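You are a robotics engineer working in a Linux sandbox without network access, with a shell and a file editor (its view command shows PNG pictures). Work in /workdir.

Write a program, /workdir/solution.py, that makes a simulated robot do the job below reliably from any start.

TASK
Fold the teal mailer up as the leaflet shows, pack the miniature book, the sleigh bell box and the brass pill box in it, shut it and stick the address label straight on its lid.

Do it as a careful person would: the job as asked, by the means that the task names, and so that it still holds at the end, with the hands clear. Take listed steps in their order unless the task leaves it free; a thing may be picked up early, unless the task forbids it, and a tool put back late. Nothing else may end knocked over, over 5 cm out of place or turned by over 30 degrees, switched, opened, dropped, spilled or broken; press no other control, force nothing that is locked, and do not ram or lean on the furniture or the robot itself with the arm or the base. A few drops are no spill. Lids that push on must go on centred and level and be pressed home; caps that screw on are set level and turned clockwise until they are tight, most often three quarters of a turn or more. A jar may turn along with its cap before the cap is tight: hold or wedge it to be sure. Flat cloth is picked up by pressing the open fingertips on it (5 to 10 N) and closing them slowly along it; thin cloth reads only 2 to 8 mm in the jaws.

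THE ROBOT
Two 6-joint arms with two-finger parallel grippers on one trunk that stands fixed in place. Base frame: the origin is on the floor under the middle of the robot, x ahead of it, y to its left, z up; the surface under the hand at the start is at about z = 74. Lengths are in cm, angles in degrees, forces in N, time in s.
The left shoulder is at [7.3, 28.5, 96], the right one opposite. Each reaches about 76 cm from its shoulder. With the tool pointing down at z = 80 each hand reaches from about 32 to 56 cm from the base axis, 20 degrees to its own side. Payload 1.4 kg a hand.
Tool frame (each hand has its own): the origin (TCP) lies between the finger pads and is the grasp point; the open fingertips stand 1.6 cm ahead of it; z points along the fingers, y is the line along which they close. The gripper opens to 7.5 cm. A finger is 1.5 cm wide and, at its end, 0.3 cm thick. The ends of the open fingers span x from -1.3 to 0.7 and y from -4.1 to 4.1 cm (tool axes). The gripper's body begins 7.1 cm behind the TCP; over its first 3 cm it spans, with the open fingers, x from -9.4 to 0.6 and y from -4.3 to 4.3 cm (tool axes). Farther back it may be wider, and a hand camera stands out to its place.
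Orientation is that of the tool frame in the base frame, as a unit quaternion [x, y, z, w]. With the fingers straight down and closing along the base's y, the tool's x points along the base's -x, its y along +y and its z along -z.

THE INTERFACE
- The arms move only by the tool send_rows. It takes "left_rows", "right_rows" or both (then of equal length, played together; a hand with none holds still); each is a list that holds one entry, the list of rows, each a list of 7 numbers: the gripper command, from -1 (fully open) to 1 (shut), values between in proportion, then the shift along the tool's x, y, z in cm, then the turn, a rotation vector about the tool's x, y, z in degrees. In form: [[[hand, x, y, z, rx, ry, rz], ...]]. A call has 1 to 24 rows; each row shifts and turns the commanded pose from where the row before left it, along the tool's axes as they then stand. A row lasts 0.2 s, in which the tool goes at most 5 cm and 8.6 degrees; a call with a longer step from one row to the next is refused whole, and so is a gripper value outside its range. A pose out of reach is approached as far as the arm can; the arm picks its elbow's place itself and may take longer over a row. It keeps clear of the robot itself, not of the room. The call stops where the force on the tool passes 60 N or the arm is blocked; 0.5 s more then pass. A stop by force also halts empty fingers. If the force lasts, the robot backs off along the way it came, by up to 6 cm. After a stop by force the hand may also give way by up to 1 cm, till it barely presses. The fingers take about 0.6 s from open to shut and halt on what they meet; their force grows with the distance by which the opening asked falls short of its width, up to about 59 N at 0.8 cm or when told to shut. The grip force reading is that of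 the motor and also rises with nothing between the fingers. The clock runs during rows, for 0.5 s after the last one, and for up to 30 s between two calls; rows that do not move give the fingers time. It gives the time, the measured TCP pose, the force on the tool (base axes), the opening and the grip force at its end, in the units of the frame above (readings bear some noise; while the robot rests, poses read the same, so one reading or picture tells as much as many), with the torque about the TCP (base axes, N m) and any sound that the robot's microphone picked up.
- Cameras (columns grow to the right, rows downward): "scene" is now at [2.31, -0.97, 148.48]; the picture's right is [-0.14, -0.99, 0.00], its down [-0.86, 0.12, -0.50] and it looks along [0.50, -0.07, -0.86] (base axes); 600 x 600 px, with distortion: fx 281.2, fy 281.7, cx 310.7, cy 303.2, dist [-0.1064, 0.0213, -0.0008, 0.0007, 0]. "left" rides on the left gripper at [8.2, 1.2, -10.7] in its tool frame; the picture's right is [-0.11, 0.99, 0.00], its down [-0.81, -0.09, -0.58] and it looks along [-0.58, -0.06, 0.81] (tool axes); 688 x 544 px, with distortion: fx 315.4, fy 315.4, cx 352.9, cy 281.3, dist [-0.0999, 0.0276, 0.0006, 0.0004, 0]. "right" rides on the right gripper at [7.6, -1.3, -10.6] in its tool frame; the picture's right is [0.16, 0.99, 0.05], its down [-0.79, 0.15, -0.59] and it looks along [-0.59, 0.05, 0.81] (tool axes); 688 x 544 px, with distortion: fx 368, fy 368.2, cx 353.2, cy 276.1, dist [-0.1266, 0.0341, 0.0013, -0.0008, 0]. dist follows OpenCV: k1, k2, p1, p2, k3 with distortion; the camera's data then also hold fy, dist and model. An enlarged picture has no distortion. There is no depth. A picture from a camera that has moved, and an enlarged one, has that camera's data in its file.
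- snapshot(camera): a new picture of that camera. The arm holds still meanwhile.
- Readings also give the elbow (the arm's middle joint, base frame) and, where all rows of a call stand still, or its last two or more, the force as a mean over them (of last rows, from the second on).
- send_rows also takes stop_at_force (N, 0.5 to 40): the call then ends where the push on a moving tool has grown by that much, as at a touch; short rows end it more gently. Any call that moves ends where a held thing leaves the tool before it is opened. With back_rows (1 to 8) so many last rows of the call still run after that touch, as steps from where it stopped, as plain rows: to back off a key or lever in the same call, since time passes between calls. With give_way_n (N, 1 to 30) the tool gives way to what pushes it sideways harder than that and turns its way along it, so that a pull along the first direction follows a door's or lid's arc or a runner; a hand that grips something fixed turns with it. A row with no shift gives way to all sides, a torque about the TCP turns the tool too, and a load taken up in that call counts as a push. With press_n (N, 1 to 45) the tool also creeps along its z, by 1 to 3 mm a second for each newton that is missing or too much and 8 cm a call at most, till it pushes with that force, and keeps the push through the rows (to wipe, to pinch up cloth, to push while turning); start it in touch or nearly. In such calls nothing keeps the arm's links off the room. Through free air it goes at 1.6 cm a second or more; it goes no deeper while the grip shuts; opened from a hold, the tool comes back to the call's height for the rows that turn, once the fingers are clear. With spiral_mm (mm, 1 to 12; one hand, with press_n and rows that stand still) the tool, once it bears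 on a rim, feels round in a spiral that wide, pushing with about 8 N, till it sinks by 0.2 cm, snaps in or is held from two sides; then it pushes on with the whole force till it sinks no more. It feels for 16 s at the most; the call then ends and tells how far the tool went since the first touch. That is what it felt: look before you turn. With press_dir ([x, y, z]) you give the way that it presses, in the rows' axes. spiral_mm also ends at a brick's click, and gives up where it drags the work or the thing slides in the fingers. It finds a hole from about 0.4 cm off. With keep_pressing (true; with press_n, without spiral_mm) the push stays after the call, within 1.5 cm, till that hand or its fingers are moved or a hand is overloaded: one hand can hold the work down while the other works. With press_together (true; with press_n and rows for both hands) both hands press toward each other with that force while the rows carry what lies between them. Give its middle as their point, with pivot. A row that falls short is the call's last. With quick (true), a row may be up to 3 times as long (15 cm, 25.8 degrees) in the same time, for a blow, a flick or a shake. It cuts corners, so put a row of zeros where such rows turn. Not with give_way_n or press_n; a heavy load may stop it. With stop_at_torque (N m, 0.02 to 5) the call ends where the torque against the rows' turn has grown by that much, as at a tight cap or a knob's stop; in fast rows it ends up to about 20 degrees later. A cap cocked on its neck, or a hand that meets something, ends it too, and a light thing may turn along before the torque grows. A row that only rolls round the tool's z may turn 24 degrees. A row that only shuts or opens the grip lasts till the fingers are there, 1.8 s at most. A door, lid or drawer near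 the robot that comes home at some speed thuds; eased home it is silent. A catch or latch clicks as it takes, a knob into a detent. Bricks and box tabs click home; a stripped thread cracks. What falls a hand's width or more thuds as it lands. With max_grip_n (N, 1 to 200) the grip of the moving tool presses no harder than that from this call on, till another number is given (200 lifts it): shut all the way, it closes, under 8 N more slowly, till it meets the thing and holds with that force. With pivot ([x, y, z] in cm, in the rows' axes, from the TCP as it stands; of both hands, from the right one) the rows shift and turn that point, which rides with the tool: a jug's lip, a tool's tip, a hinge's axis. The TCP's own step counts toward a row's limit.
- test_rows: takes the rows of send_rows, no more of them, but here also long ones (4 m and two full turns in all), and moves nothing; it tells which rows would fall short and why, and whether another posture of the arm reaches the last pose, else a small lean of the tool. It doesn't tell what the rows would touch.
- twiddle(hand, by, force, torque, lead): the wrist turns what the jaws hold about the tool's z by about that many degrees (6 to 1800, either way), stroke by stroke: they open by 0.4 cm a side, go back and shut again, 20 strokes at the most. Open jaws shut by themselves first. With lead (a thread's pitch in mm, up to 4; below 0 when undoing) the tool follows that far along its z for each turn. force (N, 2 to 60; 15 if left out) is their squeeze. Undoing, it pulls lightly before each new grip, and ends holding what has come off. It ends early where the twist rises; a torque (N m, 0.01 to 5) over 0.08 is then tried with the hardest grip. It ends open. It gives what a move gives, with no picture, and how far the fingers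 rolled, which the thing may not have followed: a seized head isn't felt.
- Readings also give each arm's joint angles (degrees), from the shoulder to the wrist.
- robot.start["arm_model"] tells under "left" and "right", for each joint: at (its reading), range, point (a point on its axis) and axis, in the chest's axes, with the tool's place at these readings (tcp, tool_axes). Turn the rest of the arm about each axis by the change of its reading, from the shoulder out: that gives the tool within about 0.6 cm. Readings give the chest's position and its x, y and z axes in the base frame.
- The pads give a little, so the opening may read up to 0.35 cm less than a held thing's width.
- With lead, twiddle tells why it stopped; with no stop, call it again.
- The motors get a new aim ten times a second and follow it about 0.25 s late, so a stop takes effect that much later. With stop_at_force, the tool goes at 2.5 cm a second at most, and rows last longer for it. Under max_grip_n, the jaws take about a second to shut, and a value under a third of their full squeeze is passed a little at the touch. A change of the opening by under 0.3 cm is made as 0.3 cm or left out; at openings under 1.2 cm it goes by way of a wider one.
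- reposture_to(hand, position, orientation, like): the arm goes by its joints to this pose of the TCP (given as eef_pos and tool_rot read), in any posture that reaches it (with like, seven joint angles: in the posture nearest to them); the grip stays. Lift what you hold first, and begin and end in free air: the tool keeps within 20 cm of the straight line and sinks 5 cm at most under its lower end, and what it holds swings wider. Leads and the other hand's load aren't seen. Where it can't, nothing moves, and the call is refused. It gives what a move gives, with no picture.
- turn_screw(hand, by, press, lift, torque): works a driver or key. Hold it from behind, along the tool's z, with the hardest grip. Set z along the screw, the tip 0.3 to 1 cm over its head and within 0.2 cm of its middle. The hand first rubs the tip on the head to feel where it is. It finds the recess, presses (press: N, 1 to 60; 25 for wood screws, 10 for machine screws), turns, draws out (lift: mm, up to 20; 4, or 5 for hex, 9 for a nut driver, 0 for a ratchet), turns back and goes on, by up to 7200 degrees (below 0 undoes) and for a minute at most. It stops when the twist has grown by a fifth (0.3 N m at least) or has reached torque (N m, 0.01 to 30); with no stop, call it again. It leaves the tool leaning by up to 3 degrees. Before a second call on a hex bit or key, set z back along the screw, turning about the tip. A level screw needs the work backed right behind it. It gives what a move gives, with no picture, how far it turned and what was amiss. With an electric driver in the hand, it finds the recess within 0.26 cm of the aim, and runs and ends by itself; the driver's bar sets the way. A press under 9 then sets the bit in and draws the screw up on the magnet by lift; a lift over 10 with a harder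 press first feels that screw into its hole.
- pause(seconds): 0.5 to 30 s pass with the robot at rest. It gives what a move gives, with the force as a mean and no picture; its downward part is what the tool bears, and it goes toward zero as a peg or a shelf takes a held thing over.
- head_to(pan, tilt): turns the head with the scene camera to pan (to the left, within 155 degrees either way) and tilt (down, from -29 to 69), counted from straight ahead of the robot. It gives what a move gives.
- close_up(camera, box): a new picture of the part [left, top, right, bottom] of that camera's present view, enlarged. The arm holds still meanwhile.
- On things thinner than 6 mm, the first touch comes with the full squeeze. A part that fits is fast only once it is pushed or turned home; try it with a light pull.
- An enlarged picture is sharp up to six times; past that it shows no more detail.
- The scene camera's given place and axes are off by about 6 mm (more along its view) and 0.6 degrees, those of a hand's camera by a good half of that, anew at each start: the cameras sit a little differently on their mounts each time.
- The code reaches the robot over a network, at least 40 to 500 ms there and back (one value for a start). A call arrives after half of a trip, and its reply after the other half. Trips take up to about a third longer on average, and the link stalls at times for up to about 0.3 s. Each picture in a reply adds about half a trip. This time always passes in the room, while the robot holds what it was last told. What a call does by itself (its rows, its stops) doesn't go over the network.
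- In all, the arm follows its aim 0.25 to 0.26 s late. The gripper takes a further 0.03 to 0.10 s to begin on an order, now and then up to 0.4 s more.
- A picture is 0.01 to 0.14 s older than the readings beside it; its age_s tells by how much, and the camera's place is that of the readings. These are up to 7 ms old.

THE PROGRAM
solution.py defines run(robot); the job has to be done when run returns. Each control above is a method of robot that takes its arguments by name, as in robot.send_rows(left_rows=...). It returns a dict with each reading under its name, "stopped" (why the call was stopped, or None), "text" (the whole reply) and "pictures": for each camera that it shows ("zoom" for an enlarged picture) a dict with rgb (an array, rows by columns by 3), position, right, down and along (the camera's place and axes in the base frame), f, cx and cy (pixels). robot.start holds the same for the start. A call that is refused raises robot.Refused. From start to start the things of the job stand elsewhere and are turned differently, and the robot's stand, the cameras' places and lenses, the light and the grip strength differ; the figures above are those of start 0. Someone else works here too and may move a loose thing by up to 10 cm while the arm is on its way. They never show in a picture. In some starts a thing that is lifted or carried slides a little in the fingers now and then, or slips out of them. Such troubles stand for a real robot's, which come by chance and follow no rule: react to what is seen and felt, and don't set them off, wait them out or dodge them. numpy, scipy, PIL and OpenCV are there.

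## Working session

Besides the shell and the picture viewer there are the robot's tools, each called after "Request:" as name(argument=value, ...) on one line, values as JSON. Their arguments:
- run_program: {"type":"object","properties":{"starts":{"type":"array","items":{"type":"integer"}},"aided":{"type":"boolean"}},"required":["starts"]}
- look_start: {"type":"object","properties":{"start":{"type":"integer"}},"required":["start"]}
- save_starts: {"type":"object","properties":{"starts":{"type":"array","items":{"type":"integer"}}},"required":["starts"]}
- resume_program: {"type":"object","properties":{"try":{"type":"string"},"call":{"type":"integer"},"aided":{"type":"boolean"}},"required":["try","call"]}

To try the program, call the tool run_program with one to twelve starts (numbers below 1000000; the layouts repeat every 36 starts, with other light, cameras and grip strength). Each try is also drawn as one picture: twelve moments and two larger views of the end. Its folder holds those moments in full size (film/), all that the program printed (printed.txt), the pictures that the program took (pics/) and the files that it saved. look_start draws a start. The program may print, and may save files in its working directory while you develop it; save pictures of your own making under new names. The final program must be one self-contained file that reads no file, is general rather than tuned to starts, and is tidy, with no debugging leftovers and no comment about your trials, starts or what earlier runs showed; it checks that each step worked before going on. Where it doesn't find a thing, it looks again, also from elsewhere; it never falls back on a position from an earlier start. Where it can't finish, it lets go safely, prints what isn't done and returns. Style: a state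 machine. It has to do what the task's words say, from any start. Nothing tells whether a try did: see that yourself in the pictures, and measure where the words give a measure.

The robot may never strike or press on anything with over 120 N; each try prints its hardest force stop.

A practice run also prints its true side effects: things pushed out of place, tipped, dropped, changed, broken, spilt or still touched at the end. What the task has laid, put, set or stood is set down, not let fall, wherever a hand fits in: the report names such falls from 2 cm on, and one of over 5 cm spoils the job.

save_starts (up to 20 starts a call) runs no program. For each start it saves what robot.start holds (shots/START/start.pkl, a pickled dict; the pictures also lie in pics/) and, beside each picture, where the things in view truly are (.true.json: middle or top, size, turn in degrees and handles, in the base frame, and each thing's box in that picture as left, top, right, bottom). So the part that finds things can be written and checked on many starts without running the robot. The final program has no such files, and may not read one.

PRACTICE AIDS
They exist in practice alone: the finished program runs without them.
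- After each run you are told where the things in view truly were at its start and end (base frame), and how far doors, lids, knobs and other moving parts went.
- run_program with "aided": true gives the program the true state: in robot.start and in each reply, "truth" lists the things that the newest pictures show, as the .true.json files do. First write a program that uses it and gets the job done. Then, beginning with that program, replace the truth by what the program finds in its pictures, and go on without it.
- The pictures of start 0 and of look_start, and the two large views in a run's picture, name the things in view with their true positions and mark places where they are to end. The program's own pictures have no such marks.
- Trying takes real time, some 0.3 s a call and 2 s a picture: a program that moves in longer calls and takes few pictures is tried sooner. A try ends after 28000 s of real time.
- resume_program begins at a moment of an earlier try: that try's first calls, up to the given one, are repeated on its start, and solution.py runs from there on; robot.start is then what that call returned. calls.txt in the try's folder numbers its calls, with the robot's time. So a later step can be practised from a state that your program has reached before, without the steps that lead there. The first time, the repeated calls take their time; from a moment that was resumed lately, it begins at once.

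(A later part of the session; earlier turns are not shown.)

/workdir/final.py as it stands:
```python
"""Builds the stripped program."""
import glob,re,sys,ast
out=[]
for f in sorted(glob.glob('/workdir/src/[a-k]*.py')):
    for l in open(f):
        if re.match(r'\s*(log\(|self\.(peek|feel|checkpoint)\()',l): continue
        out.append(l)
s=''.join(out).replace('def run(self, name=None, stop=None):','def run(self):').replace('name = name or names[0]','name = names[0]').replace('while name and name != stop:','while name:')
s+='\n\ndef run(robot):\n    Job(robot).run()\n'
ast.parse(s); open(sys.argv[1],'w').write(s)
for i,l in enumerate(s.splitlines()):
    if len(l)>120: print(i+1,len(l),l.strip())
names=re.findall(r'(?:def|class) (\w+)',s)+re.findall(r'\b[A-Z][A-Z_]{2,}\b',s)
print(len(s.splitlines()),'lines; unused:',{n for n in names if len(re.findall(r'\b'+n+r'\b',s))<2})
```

```bash
cd /workdir && python3 final.py solution.py && python3 -c "
import importlib.util
s=importlib.util.spec_from_file_location('s','solution.py');m=importlib.util.module_from_spec(s);s.loader.exec_module(m);print(m.run)" && python3 -m pyflakes solution.py; sed -n 620,1130p /tmp/f.py
```

```text
2231 lines; unused: {'RETR_EXTERNAL', 'BORDER_REPLICATE', 'INTER_LINEAR', 'TM_CCORR', 'CHAIN_APPROX_SIMPLE', 'MORPH_OPEN', 'MORPH_CLOSE'}
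<function run at 0x7fe78976eac0>


def visible_rim(picture, places, using=None):
    """The rim points at which teal should end in a picture: places, panels, pixels and normals.

    Teal ends at the mailer's outline, and on both sides of the brown stripe of a cut edge.
    """
    def dot(a, b):
        return (a * b).sum(1, keepdims=True)

    def units(vectors):
        return vectors / (np.sqrt(dot(vectors, vectors)) + 1e-9)

    chosen = np.arange(len(RIM)) if using is None else np.flatnonzero(using[RIM_PANEL])
    eye, panel, cut = picture.T[:3, 3], RIM_PANEL[chosen], RIM_BEYOND[chosen, None] < 0
    R = places[panel, :3, :3]
    middles = np.einsum("nij,nj->ni", R, RIM[chosen]) + places[panel, :3, 3]
    outward, normal = np.einsum("nij,nj->ni", R, RIM_OUT[chosen]), R[:, :, 2]
    distance, view, tangent = np.linalg.norm(eye - middles, axis=1), units(eye - middles), np.cross(normal, outward)
    across, facing = units(np.cross(tangent, view)), dot(view, normal)
    striped = cut[:, 0] & (dot(view, outward)[:, 0] * CARD * picture.focal[0] / distance > 2.0)
    away, through = across * np.sign(dot(across, outward)), across * np.sign(dot(across, normal))
    kinds = [(~striped & (np.abs(facing[:, 0]) > 0.12), np.where(cut, np.sign(facing) * normal, away), away),
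             (striped, -normal, through), (striped, normal, -through)]
    rows = np.concatenate([np.flatnonzero(mask) for mask, _, _ in kinds])
    points = middles[rows] + CARD / 2 * np.vstack([offset[mask] for mask, offset, _ in kinds])
    across = np.vstack([way[mask] for mask, _, way in kinds])
    pixels = picture.project(points)
    normals = picture.project(points + 0.02 * across) - pixels
    along = units(picture.project(points + 0.02 * tangent[rows]) - pixels)
    normals = units(normals - along * dot(normals, along))
    beside = first_hit(places, eye, points + np.where(striped[rows, None], -0.2, 0.2) * across)
    keep = ((first_hit(places, eye, points) > 1 - 0.6 / distance[rows]) & (np.isfinite(beside) == striped[rows])
            & picture.shows(pixels, 4) & (-view[rows] @ picture.T[:3, 2] > 0.3))
    return points[keep], panel[rows][keep], pixels[keep], normals[keep]


def edge_profiles(picture, pixels, normals, reach):
    """Along each normal: the steps in pixels, how fast the teal drops, and how clearly it ends there."""
    steps = np.arange(-int(reach) - 4, int(reach) + 4.1, 0.5)
    spots = pixels[:, None] + steps[None, :, None] * normals[:, None]
    level, share, _ = sample(teal_of(picture), spots).transpose(2, 0, 1)
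    inside = picture.shows(spots, 1)
    drop = level[:, 3:-7] - level[:, 7:-3]
    ends = ((share[:, :-10] > 0.2) & (level[:, 8:-2] < 0.62 * level[:, :-10]) & inside[:, :-10] & inside[:, 10:]
            & (drop >= np.roll(drop, 1, 1)) & (drop >= np.roll(drop, -1, 1)))
    return steps[5:-5], drop, ends * drop / (np.abs(level[:, :-10]) + 10)


def find_edges(picture, pixels, normals, reach):
    """How far along each normal the teal ends, within a reach in pixels, and whether it does."""
    steps, drop, merit = edge_profiles(picture, pixels, normals, reach.max())
    merit = merit * (np.abs(steps) <= reach[:, None]) * np.exp(-0.5 * (steps / reach[:, None]) ** 2)
    rows, best = np.arange(len(pixels)), np.clip(merit.argmax(1), 1, len(steps) - 2)
    before, peak, after = (drop[rows, best + k] for k in (-1, 0, 1))
    nudge = 0.25 * (before - after) / np.minimum(before - 2 * peak + after, -1e-3)
    return steps[best] + np.clip(nudge, -0.5, 0.5), merit[rows, best] > 0.12


def edge_slopes(picture, points, pixels, normals):
    """By how many pixels each rim point moves along its normal for a cm along each axis."""
    return np.stack([((picture.project(points + 0.01 * e) - pixels) * normals).sum(1) * 100 for e in np.eye(3)], 1)


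def search_place(mailer, picture, slide, using):
    """Slides and turns the mailer on the table to where most rim points of some panels meet an edge."""
    points, _, pixels, normals = visible_rim(picture, mailer.places(), using)
    if len(points) < 20:
        return
    scale = picture.focal[0] / np.linalg.norm(mailer.T[:3, 3] - picture.T[:3, 3])
    steps, _, merit = edge_profiles(picture, pixels, normals, 2 * slide * scale)
    near = np.minimum(cv2.GaussianBlur(np.float32(merit > 0.12), (0, 1), 0.5 * scale) * 1.25 * scale, 1)
    slope = edge_slopes(picture, points, pixels, normals)
    J = np.c_[slope[:, :2], np.radians(np.cross(points - mailer.T[:3, 3], slope)[:, 2])]
    shifts = np.linspace(-slide, slide, 2 * math.ceil(slide / 0.3) + 1)
    moves = block(shifts, shifts, 4 * shifts)
    cells = np.clip(np.round((moves @ J.T - steps[0]) * 2), 0, len(steps) - 1).astype(int)
    votes = near[np.arange(len(points)), cells].sum(1) - 3 * ((moves / [1, 1, 4] / slide) ** 2).sum(1)
    x, y, yaw = moves[votes.argmax()]
    mailer.T = twist([x, y, 0, 0, 0, yaw], mailer.T[:3, 3]) @ mailer.T


def in_pixels(picture, points, length):
    return np.clip(length * picture.focal[0] / np.linalg.norm(points - picture.T[:3, 3], axis=1), 2.5, 70)


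def fit_mailer(mailer, pictures, slide, creases, cameras, reaches, using=None):
    """Fits the model's rim to the pictures, changing the mailer and the pictures' camera poses.

    slide, creases and cameras give how far the mailer's place (cm), its angles (degrees, by name) and each
    camera (cm, degrees) may be off; reaches are the search widths of the rounds, in cm. Returns for each
    panel how many rim points were expected and how many matched, and the covariance of the unknowns.
    """
    spread = np.r_[slide, slide, 5 * slide, list(creases.values()), np.repeat(np.ravel(cameras), 3)] + 1e-4
    total, first_camera = np.zeros(len(spread)), 3 + len(creases)
    for reach in reaches:
        places, blocks, misses, scales, panels = mailer.places(), [], [], [], []
        expected = np.zeros(len(NAMES))
        for k, picture in enumerate(pictures):
            points, panel, pixels, normals = visible_rim(picture, places, using)
            expected += np.bincount(panel, minlength=len(NAMES))
            if not len(points):
                continue
            width = in_pixels(picture, points, reach)
            miss, found = find_edges(picture, pixels, normals, width)
            slope = edge_slopes(picture, points, pixels, normals)

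            def turning(centre):
                return np.radians(np.cross(points - centre, slope))

            J = np.zeros((len(points), len(spread)))
            J[:, :2], J[:, 2] = slope[:, :2], turning(mailer.T[:3, 3])[:, 2]
            for j, name in enumerate(creases):
                _, crease, outward, _ = PANELS[name]
                place = places[NAMES.index(name)]
                axis = place[:3, :3] @ [outward[1], -outward[0], 0]
                J[:, 3 + j] = turning(apply(place, [*crease, CARD / 2])) @ axis * carried_by(name)[panel]
            J[:, first_camera + 6 * k:][:, :6] = -np.c_[slope, turning(picture.T[:3, 3])]
            blocks.append(J[found])
            misses.append(miss[found])
            scales.append(width[found] / 4)
            panels.append(panel[found])
        if not blocks:
            return expected, 0 * expected, np.diag(spread ** 2)
        J, miss, scale, panel = (np.concatenate(part) for part in (blocks, misses, scales, panels))
        step = np.zeros(len(spread))
        for widen in (3.0, 2.0, 1.4, 1.0, 1.0, 1.0):
            weight = 0.3 / ((widen * scale) ** 2 + (miss - J @ step) ** 2)
            H = J.T @ (weight[:, None] * J) + np.diag(spread ** -2.0)
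            step = np.linalg.solve(H, J.T @ (weight * miss) - total / spread ** 2)
        total += step
        mailer.T = twist([*step[:2], 0, 0, 0, step[2]], mailer.T[:3, 3]) @ mailer.T
        for name, change in zip(creases, step[3:]):
            mailer.angles[name] += change
        for picture, change in zip(pictures, step[first_camera:].reshape(-1, 6)):
            picture.T = twist(change, picture.T[:3, 3]) @ picture.T
    matched = np.bincount(panel[np.abs(miss - J @ step) < 1.6 * scale], minlength=len(NAMES))
    return expected, matched, np.linalg.inv(H)


def agreement(places, pictures, using, reach):
    """How many rim points of some panels meet an edge in the pictures, less a share of those that do not."""
    total = 0.0
    for picture in pictures:
        points, _, pixels, normals = visible_rim(picture, places, using)
        if len(points):
            width = in_pixels(picture, points, reach)
            miss, found = find_edges(picture, pixels, normals, width)
            total += (found * (1 - 0.5 * (miss / width) ** 2) - 0.35).sum()
    return total


def track_mailer(mailer, pictures, slide, ranges):
    """Finds the mailer anew after it slid by up to so many cm and creases moved within (low, high) ranges."""
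    cameras = [(0.15, 0.4) if picture.arm else (0.02, 0.02) for picture in pictures]

    def steady(unknown):
        return ~np.any([carried_by(name) for name in unknown] + [np.zeros(len(NAMES), bool)], axis=0)

    for reach in (slide, slide / 3):
        search_place(mailer, pictures[0], reach, steady(ranges))
    fit_mailer(mailer, pictures, min(slide, 0.5), {}, cameras, (0.5, 0.3), steady(ranges))
    unknown = sorted(ranges, key=NAMES.index)
    for k, name in enumerate(unknown):
        using, (low, high) = carried_by(name) & steady(unknown[k + 1:]), ranges[name]
        mailer.angles[name] = max(np.arange(low, high + 1, 2.0 if using.sum() > 3 else 4.0),
                                  key=lambda angle: agreement(mailer.places({name: angle}), pictures, using, 0.35))
    loose = {name: 6.0 if name in ranges else 1.5 for name in NAMES[1:]}
    return fit_mailer(mailer, pictures, min(slide, 0.3), loose, cameras, (0.5, 0.3, 0.2, 0.2))[:2]


# ---- Finding fingertips and things -----------------------------------------------------------------------------------

TIP_CORNER = np.array([0.62, 3.88, 1.6])


def sight_fingertips(arm, pictures):
    """The camera's place on the hand, from the open fingertips' dark outlines against the table."""
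    lens, rays = pictures[0], []
    for side in (-1, 1):
        corner = TIP_CORNER * [1, side, 1]
        tip, root = lens.pixels(apply(inv(arm.mount()), [corner, corner + [0.1, 0.1 * side, -1.6]]))
        along, steps = unit(root - tip), np.arange(-36, 36, 0.25)
        spots = tip + steps[:, None, None] * along + steps[None, :, None] * [along[1], -along[0]]
        patches = sorted((sample(np.float32(picture.rgb[..., 1]), spots) for picture in pictures),
                         key=lambda patch: np.percentile(patch[:200], 15))
        patch = np.percentile(patches[-4:], 75, axis=0)
        dark = patch < (np.median(patch[:200]) + np.percentile(patch[-20:], 10)) / 2
        _, parts = cv2.connectedComponents(dark.astype(np.uint8))
        finger = parts == np.bincount(parts[-1][dark[-1]], minlength=1).argmax()
        row = finger.any(1).argmax()
        if not 0 < row < len(steps) - 30:
            raise Trouble(f"the {arm.name} fingertips do not show in their camera")
        ray = lens.rays(spots[row, int(np.flatnonzero(finger[row + 6]).mean())])[0]
        rays.append(unit(arm.mount()[:3, :3] @ lens.T[:3, :3].T @ ray))
    depths = np.linalg.lstsq(np.c_[-rays[0], rays[1]], 2 * TIP_CORNER * Y, rcond=None)[0]
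    return TIP_CORNER * [1, 0, 1] - depths @ rays / 2


def plan_view(picture, image, frame, half, step):
    """An image resampled on a square of a frame's plane, rows along its x: places, values and which are seen."""
    marks = np.arange(-round(half / step), round(half / step) + 1) * step
    grid = apply(frame, np.dstack([*np.meshgrid(marks, marks, indexing="ij"), np.zeros((len(marks),) * 2)]))
    pixels = picture.project(grid)
    return grid, sample(image, pixels), picture.shows(pixels)


def match_sketch(picture, image, solids, frame, half, step, yaws):
    """The pose near a frame at which shaded convex solids best match an image of a picture, and how well."""
    def detail(view):
        return cv2.GaussianBlur(view, (0, 0), 0.8) - cv2.GaussianBlur(view, (0, 0), 8)

    best = frame, 0.0
    for yaw in yaws:
        turned = frame @ pose(turn(Z, yaw))
        outlines = [apply(inv(turned), picture.on_level(apply(turned, corners), frame[2, 3]))[:, 1::-1] / step
                    for _, corners in solids]
        rim = round(np.abs(np.vstack(outlines)).max() + 3 / step)
        sketch = np.zeros((2 * rim + 1,) * 2, np.float32)
        for (shade, _), outline in zip(solids, outlines):
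            cv2.fillConvexPoly(sketch, cv2.convexHull(np.int32(np.round(outline) + rim)), shade)
        grid, view, seen = plan_view(picture, np.float32(image), turned, half + rim * step, step)
        view, sketch = detail(view) * seen, detail(sketch)
        energy = cv2.boxFilter(view * view, -1, sketch.shape, normalize=False)[rim:-rim, rim:-rim]
        score = cv2.matchTemplate(view, sketch, cv2.TM_CCORR) / np.sqrt((energy + 5) * (sketch * sketch).sum())
        _, peak, _, (column, row) = cv2.minMaxLoc(score)
        if peak > best[1]:
            best = pose(turned[:3, :3], grid[row + rim, column + rim]), peak
    return best


def search_mailer(mailer, picture, half, yaws):
    """Moves the mailer to where its shape best matches the teal in a picture; tells how well it does."""
    solids = [(1.0, apply(place, outline)) for place, outline in zip(folded(mailer.angles).values(), OUTLINES)]
    teal = teal_of(picture)[..., 1] > 0.22
    rough, _ = match_sketch(picture, teal, solids, mailer.T, half, 0.6, yaws)
    mailer.T, match = match_sketch(picture, teal, solids, rough, 4, 0.3, range(-8, 9, 2))
    return match


# The label's frame: x along its lines of text, y toward the feeder's back. Its front strip overhangs.
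LABEL_X, LABEL_Y, FEEDER_HIGH = 5.0, 4.6, 7.5
LABEL = block((-LABEL_X, LABEL_X), (-LABEL_Y, LABEL_Y), (0,))
FEEDER = block((-6, 6), (-2.2, 9.6), (-FEEDER_HIGH, 0))
TRAY = block((-6.8, 6.8), (-11.6, 11.6), (0, 1.2))
CARTON = np.vstack([block((-8.4, 8.4), (-6.4, 6.4), (0,)), block((-8.8, 8.8), (-6.8, 6.8), (12.2,))])


def match_label(picture, frame, half, step, yaws):
    """The pose of a light label on a dark feeder near a frame, and how well it matches."""
    brightness = np.log(picture.rgb.mean(2) + 40)
    return match_sketch(picture, brightness, [(-0.75, FEEDER), (0.25, LABEL)], frame, half, step, yaws)


Colour = namedtuple("Colour", "hue hue_range saturation")
BROWN = Colour(33, 16, 0.3)
# A thing to pack: the colour and size of the patch on its top, and its height.
Thing = namedtuple("Thing", "name colour long wide high")
PILL_BOX = Thing("pill box", Colour(0, 20, 0.55), 3.0, 3.0, 1.7)
BOOK = Thing("book", Colour(112, 38, 0.22), 6.8, 5.0, 1.6)
BELL_BOX = Thing("sleigh bell box", Colour(228, 24, 0.4), 7.5, 4.8, 2.0)
THINGS = PILL_BOX, BOOK, BELL_BOX


def coloured(picture, colour):
    """The pixels that have a colour, once the cast of the picture's grey parts is taken out."""
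    image = cv2.GaussianBlur(picture.rgb.astype(np.float32), (0, 0), 0.7) + 1
    grey = image[(image.min(2) > 0.65 * image.max(2)) & (image.min(2) > 45)]
    image *= np.median(grey.mean(1, keepdims=True) / grey, axis=0) if len(grey) else 1
    hue, saturation, value = cv2.cvtColor(image, cv2.COLOR_RGB2HSV).transpose(2, 0, 1)
    return np.uint8((np.abs((hue - colour.hue + 180) % 360 - 180) < colour.hue_range)
                    & (saturation > colour.saturation) & (saturation * value > 12))


def find_thing(picture, thing, frame, half, step):
    """The pose (x along its length) and width of a thing's top in a frame's plane, or None."""
    grid, mask, seen = plan_view(picture, coloured(picture, thing.colour), frame, half, step)
    mask = cv2.morphologyEx(mask * seen, cv2.MORPH_CLOSE, np.ones((round(0.8 / step) * 2 + 1,) * 2))
    mask = cv2.morphologyEx(mask, cv2.MORPH_OPEN, np.ones((round(0.5 / step) * 2 + 1,) * 2))
    best, least = None, 0.8
    for outline in cv2.findContours(mask, cv2.RETR_EXTERNAL, cv2.CHAIN_APPROX_SIMPLE)[0]:
        middle, sides, yaw = cv2.minAreaRect(np.float32(outline[:, 0, ::-1] - len(grid) // 2) * step)
        misfit = np.abs(np.log((np.sort(sides) + step) / [thing.wide, thing.long])).sum()
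        if misfit < least:
            top = frame @ pose(turn(Z, yaw + 90 * (sides[1] > sides[0])), (*middle, 0))
            best, least = (top, min(sides) + step), misfit
    return best


def find_tray(picture, near):
    """The pose and the corners of the tray, which is darker than the table, near a place."""
    blue = np.log(picture.rgb[..., 2] + 20.0)
    dark = np.clip(np.percentile(plan_view(picture, blue, near, 15, 0.5)[1], 75) - blue, 0, 0.5)
    found = [(*match_sketch(picture, dark, [(1.0, tray), (0.7, tray * [0.84, 0.9, 0] + 0.6 * Z)],
                            near, 4, 0.3, range(0, 180, 5)), tray) for tray in (0.94 * TRAY, TRAY, 1.07 * TRAY)]
    T, _, tray = max(found, key=lambda match: match[1])
    return T, tray * [1, 1, 2]


def find_carton(picture, near):
    """The pose of the open brown carton, and how well it matches."""
    brown = coloured(picture, BROWN)
    rough, _ = match_sketch(picture, brown, [(1.0, CARTON)], near, 24, 0.6, range(0, 180, 15))
    return match_sketch(picture, brown, [(1.0, CARTON)], rough, 4, 0.3, range(0, 180, 5))


# ---- Looking and calibrating -----------------------------------------------------------------------------------------

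def hand(lean=(0, 0), heading=0.0):
    """Fingers down with the gripper's bulge toward the heading, the top leaning by degrees toward (x, y)."""
    return turn([-lean[1], lean[0], 0], 1.0) @ turn(Z, heading) @ DOWN


def tip_at(point, R, spot=TIP):
    """The tool pose that puts a spot of the hand at a point."""
    return pose(R, point - R @ spot)


def backed(station, distance):
    """A station drawn back along the fingers."""
    return Station(station.pose @ pose(p=-distance * Z), station.opening)


def raised(station, height):
    return Station(pose(p=height * Z) @ station.pose, station.opening)


TABLE = block((-200, 200), (-200, 200), (-10, 0))
# Where a hand looks at the blank from: shift from its middle, lean and heading, as for the right hand.
VIEWS = (((0, 0, 14), (-10, -5), 20), ((-6, -6, 10), (0, 0), -20), ((-9, -10, 8), (-20, -20), -50),
         ((6, -10, 7), (-5, 10), 0), ((12, 0, 12), (-25, -10), 30), ((3, 7, 6), (-10, -25), 60),
         ((-5, 6, 10), (10, -20), 95), ((-12, 0, 6), (-25, 0), 120), ((-6, -8, 6), (15, -10), 80),
         ((-10, -3, 7), (0, -35), 10))


class Bench:
    """What the robot knows of its work, and the moves and looks that all steps share."""

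    def __init__(self, robot):
        self.rig = Rig(robot)
        self.arms = self.rig.arms
        self.scene = self.mailer = self.label = None
        self.table, self.fixtures, self.seated, self.attempt = 74.0, {}, set(), 0

    def obstacles(self, arm=None, place=None):
        """The table, the mailer at its own or another place, what stands around and, for an arm, the other hand."""
        boxes = [(pose(p=self.table * Z), TABLE), *self.fixtures.values()]
        if self.mailer:
            place = self.mailer.T if place is None else place
            boxes += zip((place @ T for T in folded(self.mailer.angles).values()), OUTLINES)
        if arm:
            other = self.arms[-arm.side]
            boxes += [(other.aim, block((-10, 1.5), (-5.5, 5.5), (-21, -4))),
                      (other.aim, other.camera_at + block((-8, 3), (-3, 3), (-3, 3)))]
        return Boxes(boxes)

    def swing(self, goals, speed=18.0):
        """Brings hands to their stations or plain poses through free air."""
        ways = {}
        for arm, goal in goals.items():
            T, grip, _ = goal if isinstance(goal, Station) else Station(goal)
            grip = arm.grip if grip is None else grip
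            end, spare = arm.joints_for(arm.within_reach(T))
            if spare < 0.5:
                raise Trouble(f"the {arm.name} hand cannot reach its station (joints {end.round()})")
            ways[arm] = [Station(arm.at(q), grip, np.zeros(3)) for q in arm.way(end, grip, self.obstacles(arm), speed)]
        rows = max(map(len, ways.values()))
        self.rig.follow({arm: way + way[-1:] * (rows - len(way)) for arm, way in ways.items()})

    def rest(self, *arms):
        """Takes hands up and aside, out of the head's view."""
        self.swing({arm: pose(hand((-15, 10 * arm.side)), (28, -47 * arm.side, 103)) for arm in arms})
        for arm in arms:
            if arm.adrift:
                self.rig.anchor(arm)

    def overview(self):
        """An enlarged picture of the mailer from the head."""
        pixels = self.scene.project(np.vstack([*map(apply, self.mailer.places(), OUTLINES)]))
        middle, half = (pixels.min(0) + pixels.max(0)) / 2, np.ptp(pixels, axis=0).max() / 2 + 18
        return self.rig.picture(box=np.clip([*middle - half, *middle + half], 0, len(self.scene.rgb)))

    def look(self, ranges=(), slide=1.5, arms=()):
        """Measures the mailer's place and angles anew; ranges bound the creases that may have moved."""
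        T, angles, results = self.mailer.T, self.mailer.angles, []
        for lost in (False, True):
            self.mailer.T, self.mailer.angles = T, dict(angles)
            if lost:
                search_mailer(self.mailer, self.rig.picture(), 16, range(-48, 49, 8))
            pictures = [self.overview(), *map(self.rig.picture, arms)]
            expected, matched = track_mailer(self.mailer, pictures, slide, dict(ranges))
            results.append((matched.sum() - 0.2 * expected.sum(), self.mailer.T, self.mailer.angles))
            if matched.sum() >= 0.45 * expected.sum():
                return
        merit, self.mailer.T, self.mailer.angles = max(results, key=lambda result: result[0])
        if merit < 0:
            self.mailer.T, self.mailer.angles = T, angles
            raise Trouble("the mailer is lost from sight")

    def turn_head(self, pan, tilt):
        self.rig.take(self.rig.robot.head_to(pan=pan, tilt=tilt))
        self.scene = self.rig.picture()

    def find_blank(self):
        """Finds the flat blank, and by its known shape the table's height and the head camera's aim."""
        self.rest(*self.arms.values())
        self.turn_head(*((0, 62), (20, 55), (-20, 55))[self.attempt % 3])
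        mailer = Mailer(pose(p=(42, 0, self.table)))
        if search_mailer(mailer, self.scene, 32, range(0, 360, 8)) < 0.45:
            return False
        self.mailer = mailer
        view = self.overview()
        given = view.T
        expected, matched, _ = fit_mailer(mailer, [view], 3.0, {}, [(1.5, 0.7)], (2.5, 1.5, 0.8, 0.4, 0.2))
        shift = pose(p=given[:3, 3] - view.T[:3, 3])
        mailer.T = shift @ mailer.T
        if matched.sum() < 0.4 * expected.sum():
            return False
        self.table, self.rig.scene_mount = mailer.T[2, 3], inv(given) @ shift @ view.T
        return True

    def find_label(self, picture):
        """Finds the label on its feeder in a picture from the head."""
        rough, _ = match_label(picture, pose(p=(42, 28, self.table + FEEDER_HIGH)), 36, 0.4, range(-180, 1, 10))
        self.label, match = match_label(picture, rough, 2, 0.2, range(0, 360, 3))
        self.fixtures["feeder"] = self.label, np.vstack([FEEDER, LABEL])
        return match > 0.33

    def survey(self):
        """Finds what stands around the blank: the label's feeder, the tray and the open carton."""
        if self.attempt:
            self.turn_head(*((12, 58), (-12, 58), (0, 52))[self.attempt % 3])
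            self.look()
        self.scene = picture = self.rig.picture()
        tops = [find_thing(picture, thing, pose(p=(42, -30, self.table + 2)), 34, 0.25) for thing in THINGS]
        middles = [found[0][:2, 3] for found in tops if found]
        if len(middles) < 2:
            return False
        self.fixtures["tray"] = find_tray(picture, pose(p=(*np.mean(middles, 0), self.table)))
        T, match = find_carton(picture, pose(p=(64, 34, self.table)))
        if match > 0.25:
            self.fixtures["carton"] = T, CARTON
        return self.find_label(picture)

    def sight(self, arm, slack=1.5, reaches=()):
        """Refines an arm's calibration by its camera's view of the mailer, whose angles may be off by some degrees."""
        self.rig.wait()
        picture = self.rig.picture(arm)
        expected, matched, spread = fit_mailer(self.mailer, [picture], 0.0, dict.fromkeys(NAMES[1:], slack),
                                               [(2.0, 5.0)], (*reaches, 0.8, 0.4, 0.2, 0.2))
        if matched.sum() > max(80, 0.4 * expected.sum()):
            arm.sightings.append((arm.kinematics.solve(arm.reading)[0], arm.play(), picture.T, spread[-6:, -6:]))
            arm.calibrate()
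            arm.aim = arm.pose()
        return picture

    def calibrate(self, s):
        """Looks at the blank from many poses with one hand and fits that arm's errors."""
        arm, pictures, place = self.arms[s], [], self.mailer.T
        arm.sightings, arm.errors, arm.camera_at = [], 0 * arm.errors, arm.given_mount[:3, 3]
        arm.aim, obstacles = arm.pose(), self.obstacles()
        for shift, lean, heading in VIEWS:
            middle = apply(place, (0, 5, 0)) + np.multiply(shift, (1, s, 1))
            turns = [hand(np.multiply(lean, (1, s)), s * heading * share) for share in (1, 0.6)]
            views = [arm.within_reach(pose(R, middle + extra), TIP, 6, 50)
                     for extra in (0, 4 * X, 5 * Z, 9 * X, 5 * (X + Z + s * Y), 14 * X) for R in turns]
            with suppress(Trouble):
                self.swing({arm: Station(max(views, key=lambda T: min(arm.room(T, obstacles), 3)), OPEN)})
            pictures.append(self.sight(arm, 0.0, (4.0, 3.0, 2.0) * (len(arm.sightings) < 2) + (1.5,)))
        for _ in range(3):
            arm.camera_at = sight_fingertips(arm, pictures)
            arm.calibrate()
        self.rest(arm)
        self.look()
        return len(arm.sightings) >= 6 and apart(place, self.mailer.T)[0] < 0.4


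# ---- Handling the mailer ---------------------------------------------------------------------------------------------

def sided(side, outward, back, heading=90.0):
    """A hand's orientation in the mailer's frame, given for the right hand and mirrored for the left."""
    return hand((side * outward, back), 90 + side * (heading - 90))


def pointing(wrist, bulge):
    """The orientation with the wrist in one direction from the fingertips and the bulge toward another."""
    z = -unit(wrist)
    x = -unit(bulge - z * (z @ bulge))
    return np.c_[x, np.cross(z, x), z]


def fingertip(R, toward, opening):
    """The inner corner of the finger that lies farther along a direction."""
    return TIP + np.sign(R[:, 1] @ toward) * opening / 2 * Y


class Crease:
    """Places and directions about one panel's crease, in the mailer's frame."""

    def __init__(self, name, angles, along):
        parent, point, outward, _ = PANELS[name]
        place = folded(angles)[parent]
        self.centre = apply(place, np.array([*point, CARD / 2]) + along * np.abs(np.cross(outward, Z)))
        self.flat, self.up = place[:3, :3] @ outward, place[:3, 2]

    def out(self, angle):
        return polar(1, angle) @ [self.flat, self.up]

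    def at(self, angle, radius, lift=0.0):
        return self.centre + radius * self.out(angle) + lift * self.out(angle + 90)
python3.13: No module named pyflakes
```

```bash
cd /workdir && sed -n 1130,1560p /tmp/f.py
```

```text
def flipped(room):
    return [(-x, *rest) for x, *rest in room]


# Free space that the hands need beside the mailer, as balls (x, y, z, radius) in its frame.
ROOM_FOR_BACK = [(-25, y, 4, 1.5) for y in (-5, 4)] + [(-34, 0, 10.4, 2.8), (-32, -3, 18, 5), (23, 7, 4.5, 2.6)]
ROOM_FOR_EARS = [(-24, y, 7, 4) for y in (-14, -6, 6, 11)] + [(-19, 11, 9, 4)]
ROOM_FOR_FLAP = [(26, y, 1, 1.2) for y in (-2, 2)] + [(32, y, 7, 3.7) for y in (-12, -6, 0, 8)] + [(-24, 4, 15, 4.5)]
ROOM_FOR_PACKING = [(19, y, 1, 3) for y in (-6, 0, 6, 12)]
ROOM_FOR_LID = [(-27, y, 12.5, 3) for y in (2, 8, 14)] + [(-16, y, 3, 3) for y in (-6, 0, 6)]
# Nooks in the blank's edge that take a fingertip: x, y, z and the direction in which each opens.
NOOKS = {s: [(s * x, y, 0, 90 + s * (way - 90)) for x, y, way in
             ((15.7, -6.85, -45), (11.2, 12.65, 22), (15.7, 6.85, 45), (9.5, 23.5, 37))] for s in (-1, 1)}
NOOK_PAIRS = [(NOOKS[-1][1], NOOKS[1][1])] + [(NOOKS[s][0], other) for s in (-1, 1) for other in NOOKS[-s][1:]]


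class Handling(Bench):
    """Ways to hold the mailer and to move it about."""

    def station(self, point, R, opening=None, push=(0, 0, 0), spot=TIP):
        """A station that is given in the mailer's frame."""
        return Station(self.mailer.T @ tip_at(point, R, spot), opening, self.mailer.T[:3, :3] @ push)

    def pin(self, arm, point, R, opening=0.0, force=26.0):
        """Presses the mailer onto the table with a hand's fingertips."""
        point = np.array([*point, CARD][:3])
        R = max((turn(X, -lean) @ R for lean in range(0, 16, 3)),
                key=lambda R: min(arm.camera_room(self.station(point, R, push=-force * Z)), 1.2))
        for _ in range(3):
            place = self.mailer.T
            self.swing({arm: self.station(point + 6 * Z - 4 * R[:, 2], R, opening)})
            self.look(slide=1.0)
            if apart(place, self.mailer.T)[0] < 1.5:
                break
        self.sight(arm)
        self.rig.move({arm: [self.station(point + 1.5 * Z, R)]})
        self.rig.move({arm: [self.station(point - 0.5 * Z, R)]}, 3)
        for load in (8, force):
            self.rig.move({arm: [self.station(point - 0.65 * Z, R, push=-load * Z)]}, 4)
            if apart(arm.pose() @ pose(p=TIP), arm.aim @ pose(p=TIP))[0] > 2.2:
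                raise Trouble("the fingertips slip off the mailer")

    def withdraw(self, *sides):
        """Takes hands to rest one after the other, first lifting one that pins the mailer."""
        for arm in map(self.arms.get, sides):
            if arm.push[2] < 0:
                shifts = 0.6 * Z, 2 * Z, 7 * Z - 4 * arm.aim[:3, 2]
                self.rig.move({arm: [pose(p=shift) @ arm.aim for shift in shifts]})
            self.rest(arm)

    def shut(self, arm, stations, force, speed=10.0):
        """Shuts a hand along stations with a limited force; gives the opening once the fingers stand still."""
        self.rig.move({arm: stations + stations[-1:] * 4}, speed, max_grip_n=force)
        for _ in range(4):
            before = arm.opening
            self.rig.move({arm: stations[-1:] * 3})
            if before - arm.opening < 0.06:
                break
        return arm.opening

    def work(self, arm, stations, speed):
        """Moves one hand while the other, which pins the mailer, leans against half of its push."""
        other = self.arms[-arm.side]
        braces = [Station(other.aim, None, (-x / 2, -y / 2, other.push[2])) for _, _, (x, y, _) in stations]
        self.rig.move({arm: stations, other: braces}, speed)

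    def steer(self, arm, stations, speed, lowest=0.0):
        """Works along stations down to a height, adding to each push most of what held the hand back before."""
        extra = np.zeros(3)
        for T, opening, push in stations:
            self.work(arm, [Station(T, opening, push + extra)], speed)
            if arm.pose()[2, 3] < lowest:
                break
            extra = np.clip(extra + 0.7 * (arm.pushing() - arm.push), -5, 5)

    def clearance(self, room):
        """A function that tells for a place by how much the mailer and the room beside it run into things."""
        places = np.array([*folded(self.mailer.angles).values()])
        rim = [(*apply(places[k], point), 1.8) for point, k in zip(RIM[::5], RIM_PANEL[::5])
               if math.hypot(*point[:2]) > 10]
        balls = np.array(rim + list(room))
        weights = np.repeat([2.0, 1.0], [len(rim), len(room)])
        pillars = [(Boxes([(frame, np.vstack([corners + 99 * Z, corners - 99 * Z]))]),
                    apply(frame, corners)[:, 2].max() - self.table) for frame, corners in self.fixtures.values()]

        def crowding(T):
            middles, (heights, radii) = apply(T, balls[:, :3]), balls.T[2:]
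            overlap = weights * np.max([np.minimum(radii - pillar.gaps(middles), 4 * (top + radii - heights))
                                        for pillar, top in pillars], axis=0)
            return sum(part.max(initial=0) ** 2 for part in (overlap[balls[:, 0] > 0], overlap[balls[:, 0] <= 0]))

        return crowding

    def best_place(self, ideal, room, yaws=(0,), nearer=0.0):
        """The place near an ideal one that leaves the most room."""
        crowding = self.clearance(room)

        def shifted(x, y, yaw):
            return twist([x, y, 0, 0, 0, yaw], ideal[:3, 3]) @ ideal

        return shifted(*min(product((-nearer, 0, 1, 2, 3), range(-20, 23), yaws),
                            key=lambda move: crowding(shifted(*move)) + np.square(np.divide(move, (3, 18, 6))).sum()))

    def plan_drag(self, goal, pairs):
        """Chooses a pair of holds, and for each hand the most upright orientation that has room."""
        places = [self.mailer.T, goal]
        obstacles, halfway = [self.obstacles(place=place) for place in places], between(*places, 0.5)

        def hooks(arm, hold, line):
            swivel = math.degrees(math.atan2(*(apply(halfway, hold[:3]) - arm.kinematics.base)[1::-1]))
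            for heading, lean in product(range(-90, 91, 30), (-12, 0, 8, 16, 24, 32)):
                R = turn(Z, swivel) @ hand((-lean, 0), heading)
                merit = min(1.5, np.linalg.norm(line) / 2 - np.abs(unit(line) @ R) @ (10.7, 4, 0))
                if merit > 0:
                    merit = min(merit, *(arm.room(tip_at(apply(place, hold[:3] + lift * Z), R), around)
                                         for place, around in zip(places, obstacles) for lift in (0, 5)))
                    yield merit - 0.03 * abs(lean) - 0.2 * abs(unit(line) @ R[:, 0]), (hold, R)

        plans = []
        for rank, pair in enumerate(pairs):
            holds = sorted(np.array(pair), key=lambda hold: -apply(halfway, hold[:3])[1])
            line = halfway[:3, :3] @ (holds[0] - holds[1])[:3]
            if unit(line)[1] > 0.55:
                merits, chosen = zip(*(max(hooks(arm, hold, line), key=lambda found: found[0])
                                       for arm, hold in zip(self.arms.values(), holds)))
                plans.append((min(merits) + unit(line)[1] - 0.3 * (rank > 0), dict(zip(self.arms.values(), chosen))))
        if not plans:
            raise Trouble("the mailer offers no hold for both hands")
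        return max(plans, key=lambda plan: plan[0])[1]

    def drag(self, goal, pairs, squeeze=0.0):
        """Slides the mailer to a place between both hands' fingertips, which skim the table without rubbing on it."""
        start, hooks = self.mailer.T, self.plan_drag(goal, pairs)
        lifts = dict.fromkeys(hooks, 0.0)

        def on(arm, share, out=0.0, lift=0.0, down=0.0):
            (hold, R), T = hooks[arm], between(start, goal, share)
            outward, lowest = T[:3, :3] @ turn(Z, hold[3]) @ X, TIP - np.clip(3 * R[2], -1, 1) * (0.4, 0.2, 0)
            return Station(tip_at(apply(T, hold[:3]) + out * outward + (lift + lifts[arm]) * Z, R, lowest),
                           0.0, -down * Z - squeeze * (out == 0) * outward)

        def both(steps, speed):
            self.rig.move({arm: [on(arm, *step) for step in steps] for arm in hooks}, speed)

        self.swing({arm: on(arm, 0, 1.5, 6) for arm in hooks})
        both([(0, 1.5, 1.2)], 10)
        both([(0, 1.5, 0), (0, 1.5, -0.4, 1.0)], 2)
        levels = {arm: arm.pose()[2, 3] + 0.05 for arm in hooks}
        lifts.update({arm: levels[arm] - on(arm, 0).pose[2, 3] for arm in hooks})
        travel = 0.1 + max(apart(on(arm, 0).pose, on(arm, 1).pose)[0] for arm in hooks)
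        shares = np.linspace(0, 1 + 0.3 / travel, math.ceil(travel / 1.5) + 1)
        for step in [(0, 1.5), *zip(shares), (shares[-1],)]:
            both([step], 3)
            for arm in hooks:
                height = arm.pose()[2, 3] - levels[arm]
                if np.linalg.norm((arm.aim - arm.pose())[:2, 3]) > 0.7:
                    lifts[arm] += 0.1
                    levels[arm] += max(height, 0)
                elif height > 0.13:
                    lifts[arm] -= height - 0.07
        both([(1, 0.6), (1, 1.0, 1.0)], 3)
        both([(1, 1.5, 7)], 12)
        self.mailer.T = goal
        self.rest(*hooks)
        self.look(slide=3)

    def work_place(self, nearest, span, room):
        """A place nearby, within a span from right to left if it can be, where the mailer faces the robot."""
        self.look()
        x, y = np.clip(apply(self.mailer.T, 5 * Y)[:2] - (5, 0), (nearest, span[0]), (43, span[1]))
        goal = self.best_place(pose(turn(Z, -90), (x, y, self.table)), room, range(-9, 10, 3), x - nearest)
        return goal

    def lies_at(self, goal, slack=1.0):
        return np.divide(apart(self.mailer.T, goal), (1.3, 3.5)).max() < slack

    def place_blank(self):
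        """Turns the blank to face the robot, stroke by stroke, and slides it to where it has room."""
        if self.mailer.angles["front"] > 60:
            return self.slide_box((-3, 5), ROOM_FOR_BACK)
        goal, slack = self.work_place(39.5, (-3, 5), ROOM_FOR_BACK), 1.0
        for _ in range(8):
            if self.lies_at(goal, slack):
                return True
            step, askew = goal, apart(self.mailer.T, goal)[1]
            if askew > 40:
                middle, share = pose(p=5 * Y), 1 / math.ceil(askew / 40)
                step = self.best_place(between(self.mailer.T @ middle, goal @ middle, share) @ inv(middle), [])
            elif self.lies_at(goal, 4):
                slack += 0.5
            self.drag(step, NOOK_PAIRS)
        return False


# ---- Folding ---------------------------------------------------------------------------------------------------------

class Folding(Handling):
    """The steps that turn the blank into an open box."""

    def pry_wing(self, thrust):
        """Bends the lid's right wing up by the friction of a fingertip on its edge, easing the thrust as it rises."""
        arm, crease, R = self.rig.right, Crease(("wing", 1), {}, 19.6), turn(Y, 8) @ hand((0, -28), 78)
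        spot, angle = fingertip(R, X, 5.5), max(self.mailer.angles["wing", 1], 0)

        def edge(out, up, inward=0.0, down=0.0):
            return self.station(crease.at(0, WING + out, up - CARD), R, 5.5, -inward * X - down * Z, spot)

        def lifted(a, inward, up):
            push = up * crease.out(a + 90) - inward * crease.out(a)
            return self.station(hinge + WING * crease.out(a), R, 5.5, push, spot)

        def fingertip_now():
            return apply(inv(self.mailer.T) @ arm.pose(), spot)

        self.swing({arm: edge(1.0, 4.0)})
        self.work(arm, [edge(0.9, 0.45), edge(0.8, 0, 0, 1)], 3)
        self.work(arm, [edge(-0.2, 0, 2.5, down) for down in (1, 1, 1, 2)], 1.5)
        self.work(arm, [edge(-0.2, 0, thrust - 1, down) for down in (3.5, 3.5, 2, 1)], 3)
        hinge, up = fingertip_now() - WING * crease.out(angle), 0.5
        for _ in range(18):
            self.work(arm, [lifted(angle + 4, np.interp(angle, (14, 26), (thrust, 5.5)), up)] * 2, 3)
            chord = fingertip_now() - hinge
            if abs(np.linalg.norm(chord) - WING) > 0.8:
                break
            before, angle = angle, math.degrees(math.atan2(chord[2], chord[0]))
            up += 0.6 * (angle - before < 6)
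            if angle > 44:
                break
        self.work(arm, [edge(-0.8, 3.0, 1.5), edge(0.7, 3.6), edge(1.0, 6.0)], 4)

    def lift_wing(self):
        """Leaves the lid's right wing raised far enough for the fingers to take hold of it."""
        wing = ("wing", 1)
        self.look({"front": (0, 100), "back": (0, 100), wing: (-10, 110)})
        if self.mailer.angles["back"] < 10 and self.mailer.angles[wing] < 15:
            self.pin(self.rig.left, (-5, 17), hand((-25, -28), 75))
            for thrust in (9.5, 11.0, 12.0, 12.0):
                self.pry_wing(thrust if self.mailer.angles[wing] < 4 else 5.5)
                self.look({wing: (0, 110)}, arms=[self.rig.right])
                if self.mailer.angles[wing] >= 15:
                    break
            self.withdraw(-1)
        return self.mailer.angles["back"] >= 10 or self.mailer.angles[wing] >= 15

    def swerved(self, point, R):
        """An orientation of the right hand at a point, turned clockwise as far as its joints need."""
        return max((turn(Z, -swerve) @ R for swerve in range(0, 25, 3)),
                   key=lambda R: min(self.rig.right.joints_for(self.station(point, R).pose)[1], 8))

    def on_wing(self, back, depth=2.3, opening=0.0, push=0.0, tip=0.0):
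        """The right hand's station on the lid's wing, with the blank tipped up about its front crease."""
        wing, skew = (np.interp(back + tip, (0, 30, 60, 90, 115, 140), row)
                      for row in ((29, 27, 20, 10, -6, -26 - 6 * self.attempt), (-15, -12, -2, 10, 17, 22)))
        places = folded({"back": back, "lid": 3 * push, ("wing", 1): wing + tip / 10})
        point = apply(places["wing", 1], (14.05 - depth, 18.6, CARD / 2))
        R = self.swerved(point, places["wing", 1][:3, :3] @ pointing(turn(Z, skew) @ X, Y))
        tipped = about(-HALF_WIDE * Y, X, tip)
        return self.station(apply(tipped, point), tipped[:3, :3] @ R, opening, push * (tipped @ places["lid"])[:3, 2])

    def pinch_wing(self, back):
        """Slides the right hand onto the raised wing and grips it, with the back wall at an angle."""
        arm, wing = self.rig.right, ("wing", 1)
        slope = max(np.interp(back, (0, 60), (30, 12)), self.mailer.angles[wing] - 12)
        edge = Crease(wing, self.mailer.angles, 18.1).at(self.mailer.angles[wing], WING, -0.55 - 0.8 * (back > 10))
        wrist = turn(Z, np.interp(back, (20, 90), (-15, 10))) @ X
        R = self.swerved(edge, turn(X, back) @ turn(Y, -slope) @ pointing(wrist, Y))

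        def near(depth, opening):
            return self.station(edge + depth * R[:, 2], R, opening, spot=fingertip(R, turn(X, back) @ -Z, opening))

        self.swing({arm: near(-3, 3.0)})
        self.work(arm, [near(-1, 3.0), near(2.2, 3.0)], 3)
        if self.shut(arm, [near(2.2, 1.2), self.on_wing(back)], 18, 2) < 0.1:
            raise Trouble("the fingers miss the lid's wing")

    def release_wing(self, back):
        stations = [self.on_wing(back, opening=2.5)] * 4 + [self.on_wing(back, -3, 2.5)]
        self.rig.move({self.rig.right: stations}, 6, max_grip_n=200)

    def crease_front(self):
        """Pins the front wall and tips the rest of the blank up by the wing, which leaves the wall a little raised."""
        arm = self.rig.right
        if self.mailer.angles["front"] < 14:
            self.pin(self.rig.left, (-3, -7.8), hand((-22, -10), 30), force=22)
            self.pinch_wing(0)
            top = 42 + 4 * self.attempt
            self.work(arm, [self.on_wing(7 * share, push=1.3 * share, tip=tip)
                            for share, tip in ((0.5, 6), (1, 14), (1, 24), (1, 33), (1, top))], 5)
            self.rig.wait(3)
            self.work(arm, [self.on_wing(3, tip=30), self.on_wing(0, tip=20)], 5)
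            self.withdraw(-1)
            self.rig.move({arm: [self.on_wing(0, tip=tip) for tip in (10, 0)]}, 5)
            self.release_wing(0)
            self.withdraw(1)
            self.look({"front": (0, 60), ("wing", 1): (15, 40)}, 3)
        return self.mailer.angles["front"] >= 12

    def raise_front(self):
        """Pushes the front wall well past upright, so that it stands once it has sprung back."""
        arm, start = self.rig.right, self.mailer.angles["front"]
        crease, R = Crease("front", {}, 2.5), hand((20, -16), 180)

        def on(a, gap=0.0, push=0.0):
            shaft, overlap = max(a, 74), np.interp(a, (70, 130), (2.1, 1.1))
            point = crease.at(a, 6.24) - overlap * crease.out(shaft) - 0.35 * crease.out(shaft + 90) - gap * Y
            return self.station(np.r_[point[:2], max(point[2], 0.3)], R, 0.0, push * crease.out(max(a + 90, 140)))

        if start <= 68:
            self.pin(self.rig.left, (1, 4.5), hand((-40, -3), 75), force=24)
            self.swing({arm: raised(on(start, 1.5), 4)})
            self.work(arm, [on(start, 1.2), on(start)], 4)
            self.work(arm, [on(a, push=5.5 + 0.5 * self.attempt) for a in np.linspace(start + 3, 141, 11)], 3)
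            self.rig.wait(15)
            self.work(arm, [on(a) for a in range(140, 59, -20)] + [backed(on(60), 5)], 6)
            self.withdraw(1, -1)
            self.look({"front": (0, 110)})
        return self.mailer.angles["front"] > 68

    def back_stands(self):
        """Whether the back wall is up, and the lid's wing flat enough to let the side flap by."""
        return self.mailer.angles["back"] > 64 and self.mailer.angles["wing", 1] < 13 + 2 * self.attempt

    def raise_back(self):
        """Swings the back wall well past upright by the lid's wing; the pinning hand makes way halfway."""
        arm, back = self.rig.right, max(self.mailer.angles["back"], 0)
        if self.back_stands():
            return True
        self.pin(self.rig.left, (-4, -1), hand((-25, -22), 85))
        self.pinch_wing(back)
        self.work(arm, [self.on_wing(max(angle, back), push=2.6) for angle in (8, 20, 30, 45, 60, 78)], 5)
        self.work(arm, [self.on_wing(60, push=1), self.on_wing(max(42, back))], 5)
        self.mailer.angles.update({"back": max(42, back), ("wing", 1): 19})
        self.withdraw(-1)
        self.pin(self.rig.left, (-21.8, -0.6), hand((-17, 0), 0), OPEN, 30)
        self.work(arm, [self.on_wing(max(angle, back), push=2.3) for angle in (55, 70, 85, 100, 115, 128, 139)], 5)
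        self.rig.wait(12)
        self.work(arm, [self.on_wing(angle) for angle in (130, 115, 100, 85)], 6)
        self.release_wing(85)
        self.mailer.angles["back"] = 78
        self.withdraw(1, -1)
        self.look({"front": (50, 110), "back": (0, 110), ("wing", 1): (-20, 40)}, 3)
        return self.back_stands()

    def push_ear(self, ear, over):
        """Swings an ear to an angle, holds it there and lets it spring back."""
        (kind, s), arm, start = ear, self.arms[ear[1]], self.mailer.angles[ear]
        front = kind == "front ear"
        crease = Crease(ear, self.mailer.angles, -7.0 if front else 7.0)
        upward = Crease(ear, self.mailer.angles, -8.0 if front else 8.0).centre - crease.centre
        fixtures = Boxes(self.fixtures.values())
        wing = Boxes([box for name, *box in zip(NAMES, self.mailer.places(), OUTLINES) if name == ("wing", s)])
        # The hand's leans and heading: the usual first ones, the last ones, and first ones that dodge obstacles.
        if front:
            usual, last, dodges = (40, -12, 98), (55, -8, 120), block((40,), (-12, -7, -2, 3), (98,))
        else:
            usual, last, dodges = (35, 5, 93), (50, -33, 53), block((22, 35), range(-35, 6, 10), (0, 45, 93, 120))

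        def leaning(first, angle, gap=0.0, force=0.0, beyond=0.0):
            R = sided(s, *(np.interp(angle, (0, 160), pair) for pair in zip(first, last)))
            radius = np.interp(angle, (0, 90, 150), (3.5, 3.8, 4.3)) + beyond
            clear = max(1.1 + 0.05 * abs(first[1] - usual[1]) - 0.28 * beyond, 0.6 * beyond) + 0.3 * self.attempt
            point = crease.at(angle, radius, -0.6 - gap * clear) + beyond * upward
            return self.station(point, R, 0.0, force * crease.out(angle + 90))

        def merit(first):
            stations = leaning(first, start, 1, beyond=3), leaning(first, start, 1), backed(leaning(first, 70), 7)
            rooms = [min(arm.room(T, fixtures), 4 * arm.room(T, wing) + 2.5) for T, _, _ in stations]
            return min(2.5, *rooms) - np.abs(first - usual) @ (0.015, 0.015, 0.003)

        dodge = max(dodges, key=merit)
        on = partial(leaning, dodge)
        self.swing({arm: on(start, 1, beyond=3)})
        self.work(arm, [on(start, 1), on(start)], 6)
        self.work(arm, [on(angle, force=1.6) for angle in np.linspace(start + 12, over, 8)], 4)
        self.rig.wait(5)
        self.work(arm, [on(angle) for angle in np.linspace(over - 15, 70, 4)] + [backed(on(70), 7)], 7)

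    def fold_ears(self, s):
        """Folds in those of one side's two ears that do not stand square yet."""
        ears = {("front ear", s): 156, ("back ear", s): 162}
        self.look(dict.fromkeys(ears, (-10, 130)))
        loose = [ear for ear in ears if self.mailer.angles[ear] < 84]
        if loose:
            self.slide_box((-7, 7), ROOM_FOR_EARS if s < 0 else flipped(ROOM_FOR_EARS))
            self.pin(self.arms[-s], (-2.5 * s, -1), sided(-s, 0, -25), 5.0)
            for ear in loose:
                self.push_ear(ear, ears[ear] + 3 * self.attempt)
                self.mailer.angles[ear] = 92
            self.withdraw(s, -s)
            self.look({"front": (40, 100), "back": (40, 100), **dict.fromkeys(ears, (0, 130))})
        return all(self.mailer.angles[ear] >= 84 - 2 * self.attempt for ear in ears)

    def behind_flap(self, s, angle, radius=10.3, force=0.0):
        """The shut fingertips' station on a circle about a side flap's lowest crease."""
        crease, R = Crease(("outer", s), {}, -0.3), sided(s, np.interp(angle, (20, 110), (38, 20)), -22)
        return self.station(crease.at(angle, radius), R, 0.0, force * crease.out(angle + 90))

    def look_at_side(self, s):
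        self.look({} if s in self.seated else {("outer", s): (0, 92), ("top", s): (0, 100), ("inner", s): (0, 110)})

    def curl(self, s):
        """How far a side wall's inner half is rolled over; 180 is all the way."""
        return self.mailer.angles["top", s] + self.mailer.angles["inner", s]

    def raise_flap(self, s):
        """Tips the box up by its front wall, gets the other hand's fingertips under a side flap and bends that up."""
        arm, holder = self.arms[s], self.arms[-s]

        def on(angle, radius=10.3, force=0.0):
            return self.behind_flap(s, angle, radius / 2 if self.curl(s) > 70 else radius, force)

        self.look_at_side(s)
        if self.mailer.angles["outer", s] < 25:
            self.grip_front(-s)
            self.swing({arm: on(20, 16.5)})
            self.rig.move({holder: [self.on_front(-s, tip=4.5)] * 3, arm: [on(15, 15.5), on(3, 14.2), on(4, 12.0)]}, 4)
            self.rig.move({holder: [self.on_front(-s, tip=4.5), self.on_front(-s, down=6.0)],
                           arm: [on(12, 11.0, 0.5), on(25, force=1.5)]}, 3)
            self.work(arm, [on(angle, force=1.5) for angle in (35, 50, 65, 80, 92)], 4)
            self.work(arm, [on(70), on(45), on(25, 15)], 8)
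            self.release_front(-s)
            self.withdraw(s)
            self.look_at_side(s)
        return self.mailer.angles["outer", s] >= 25

    def press_ears(self, s):
        """Stands the front and back walls upright by pressing the fingers' flanks down on the two ears of one side."""
        arm, walls, place = self.arms[s], ("front", "back"), self.mailer.T
        creases = [*walls, *((wall + " ear", s) for wall in walls)]
```

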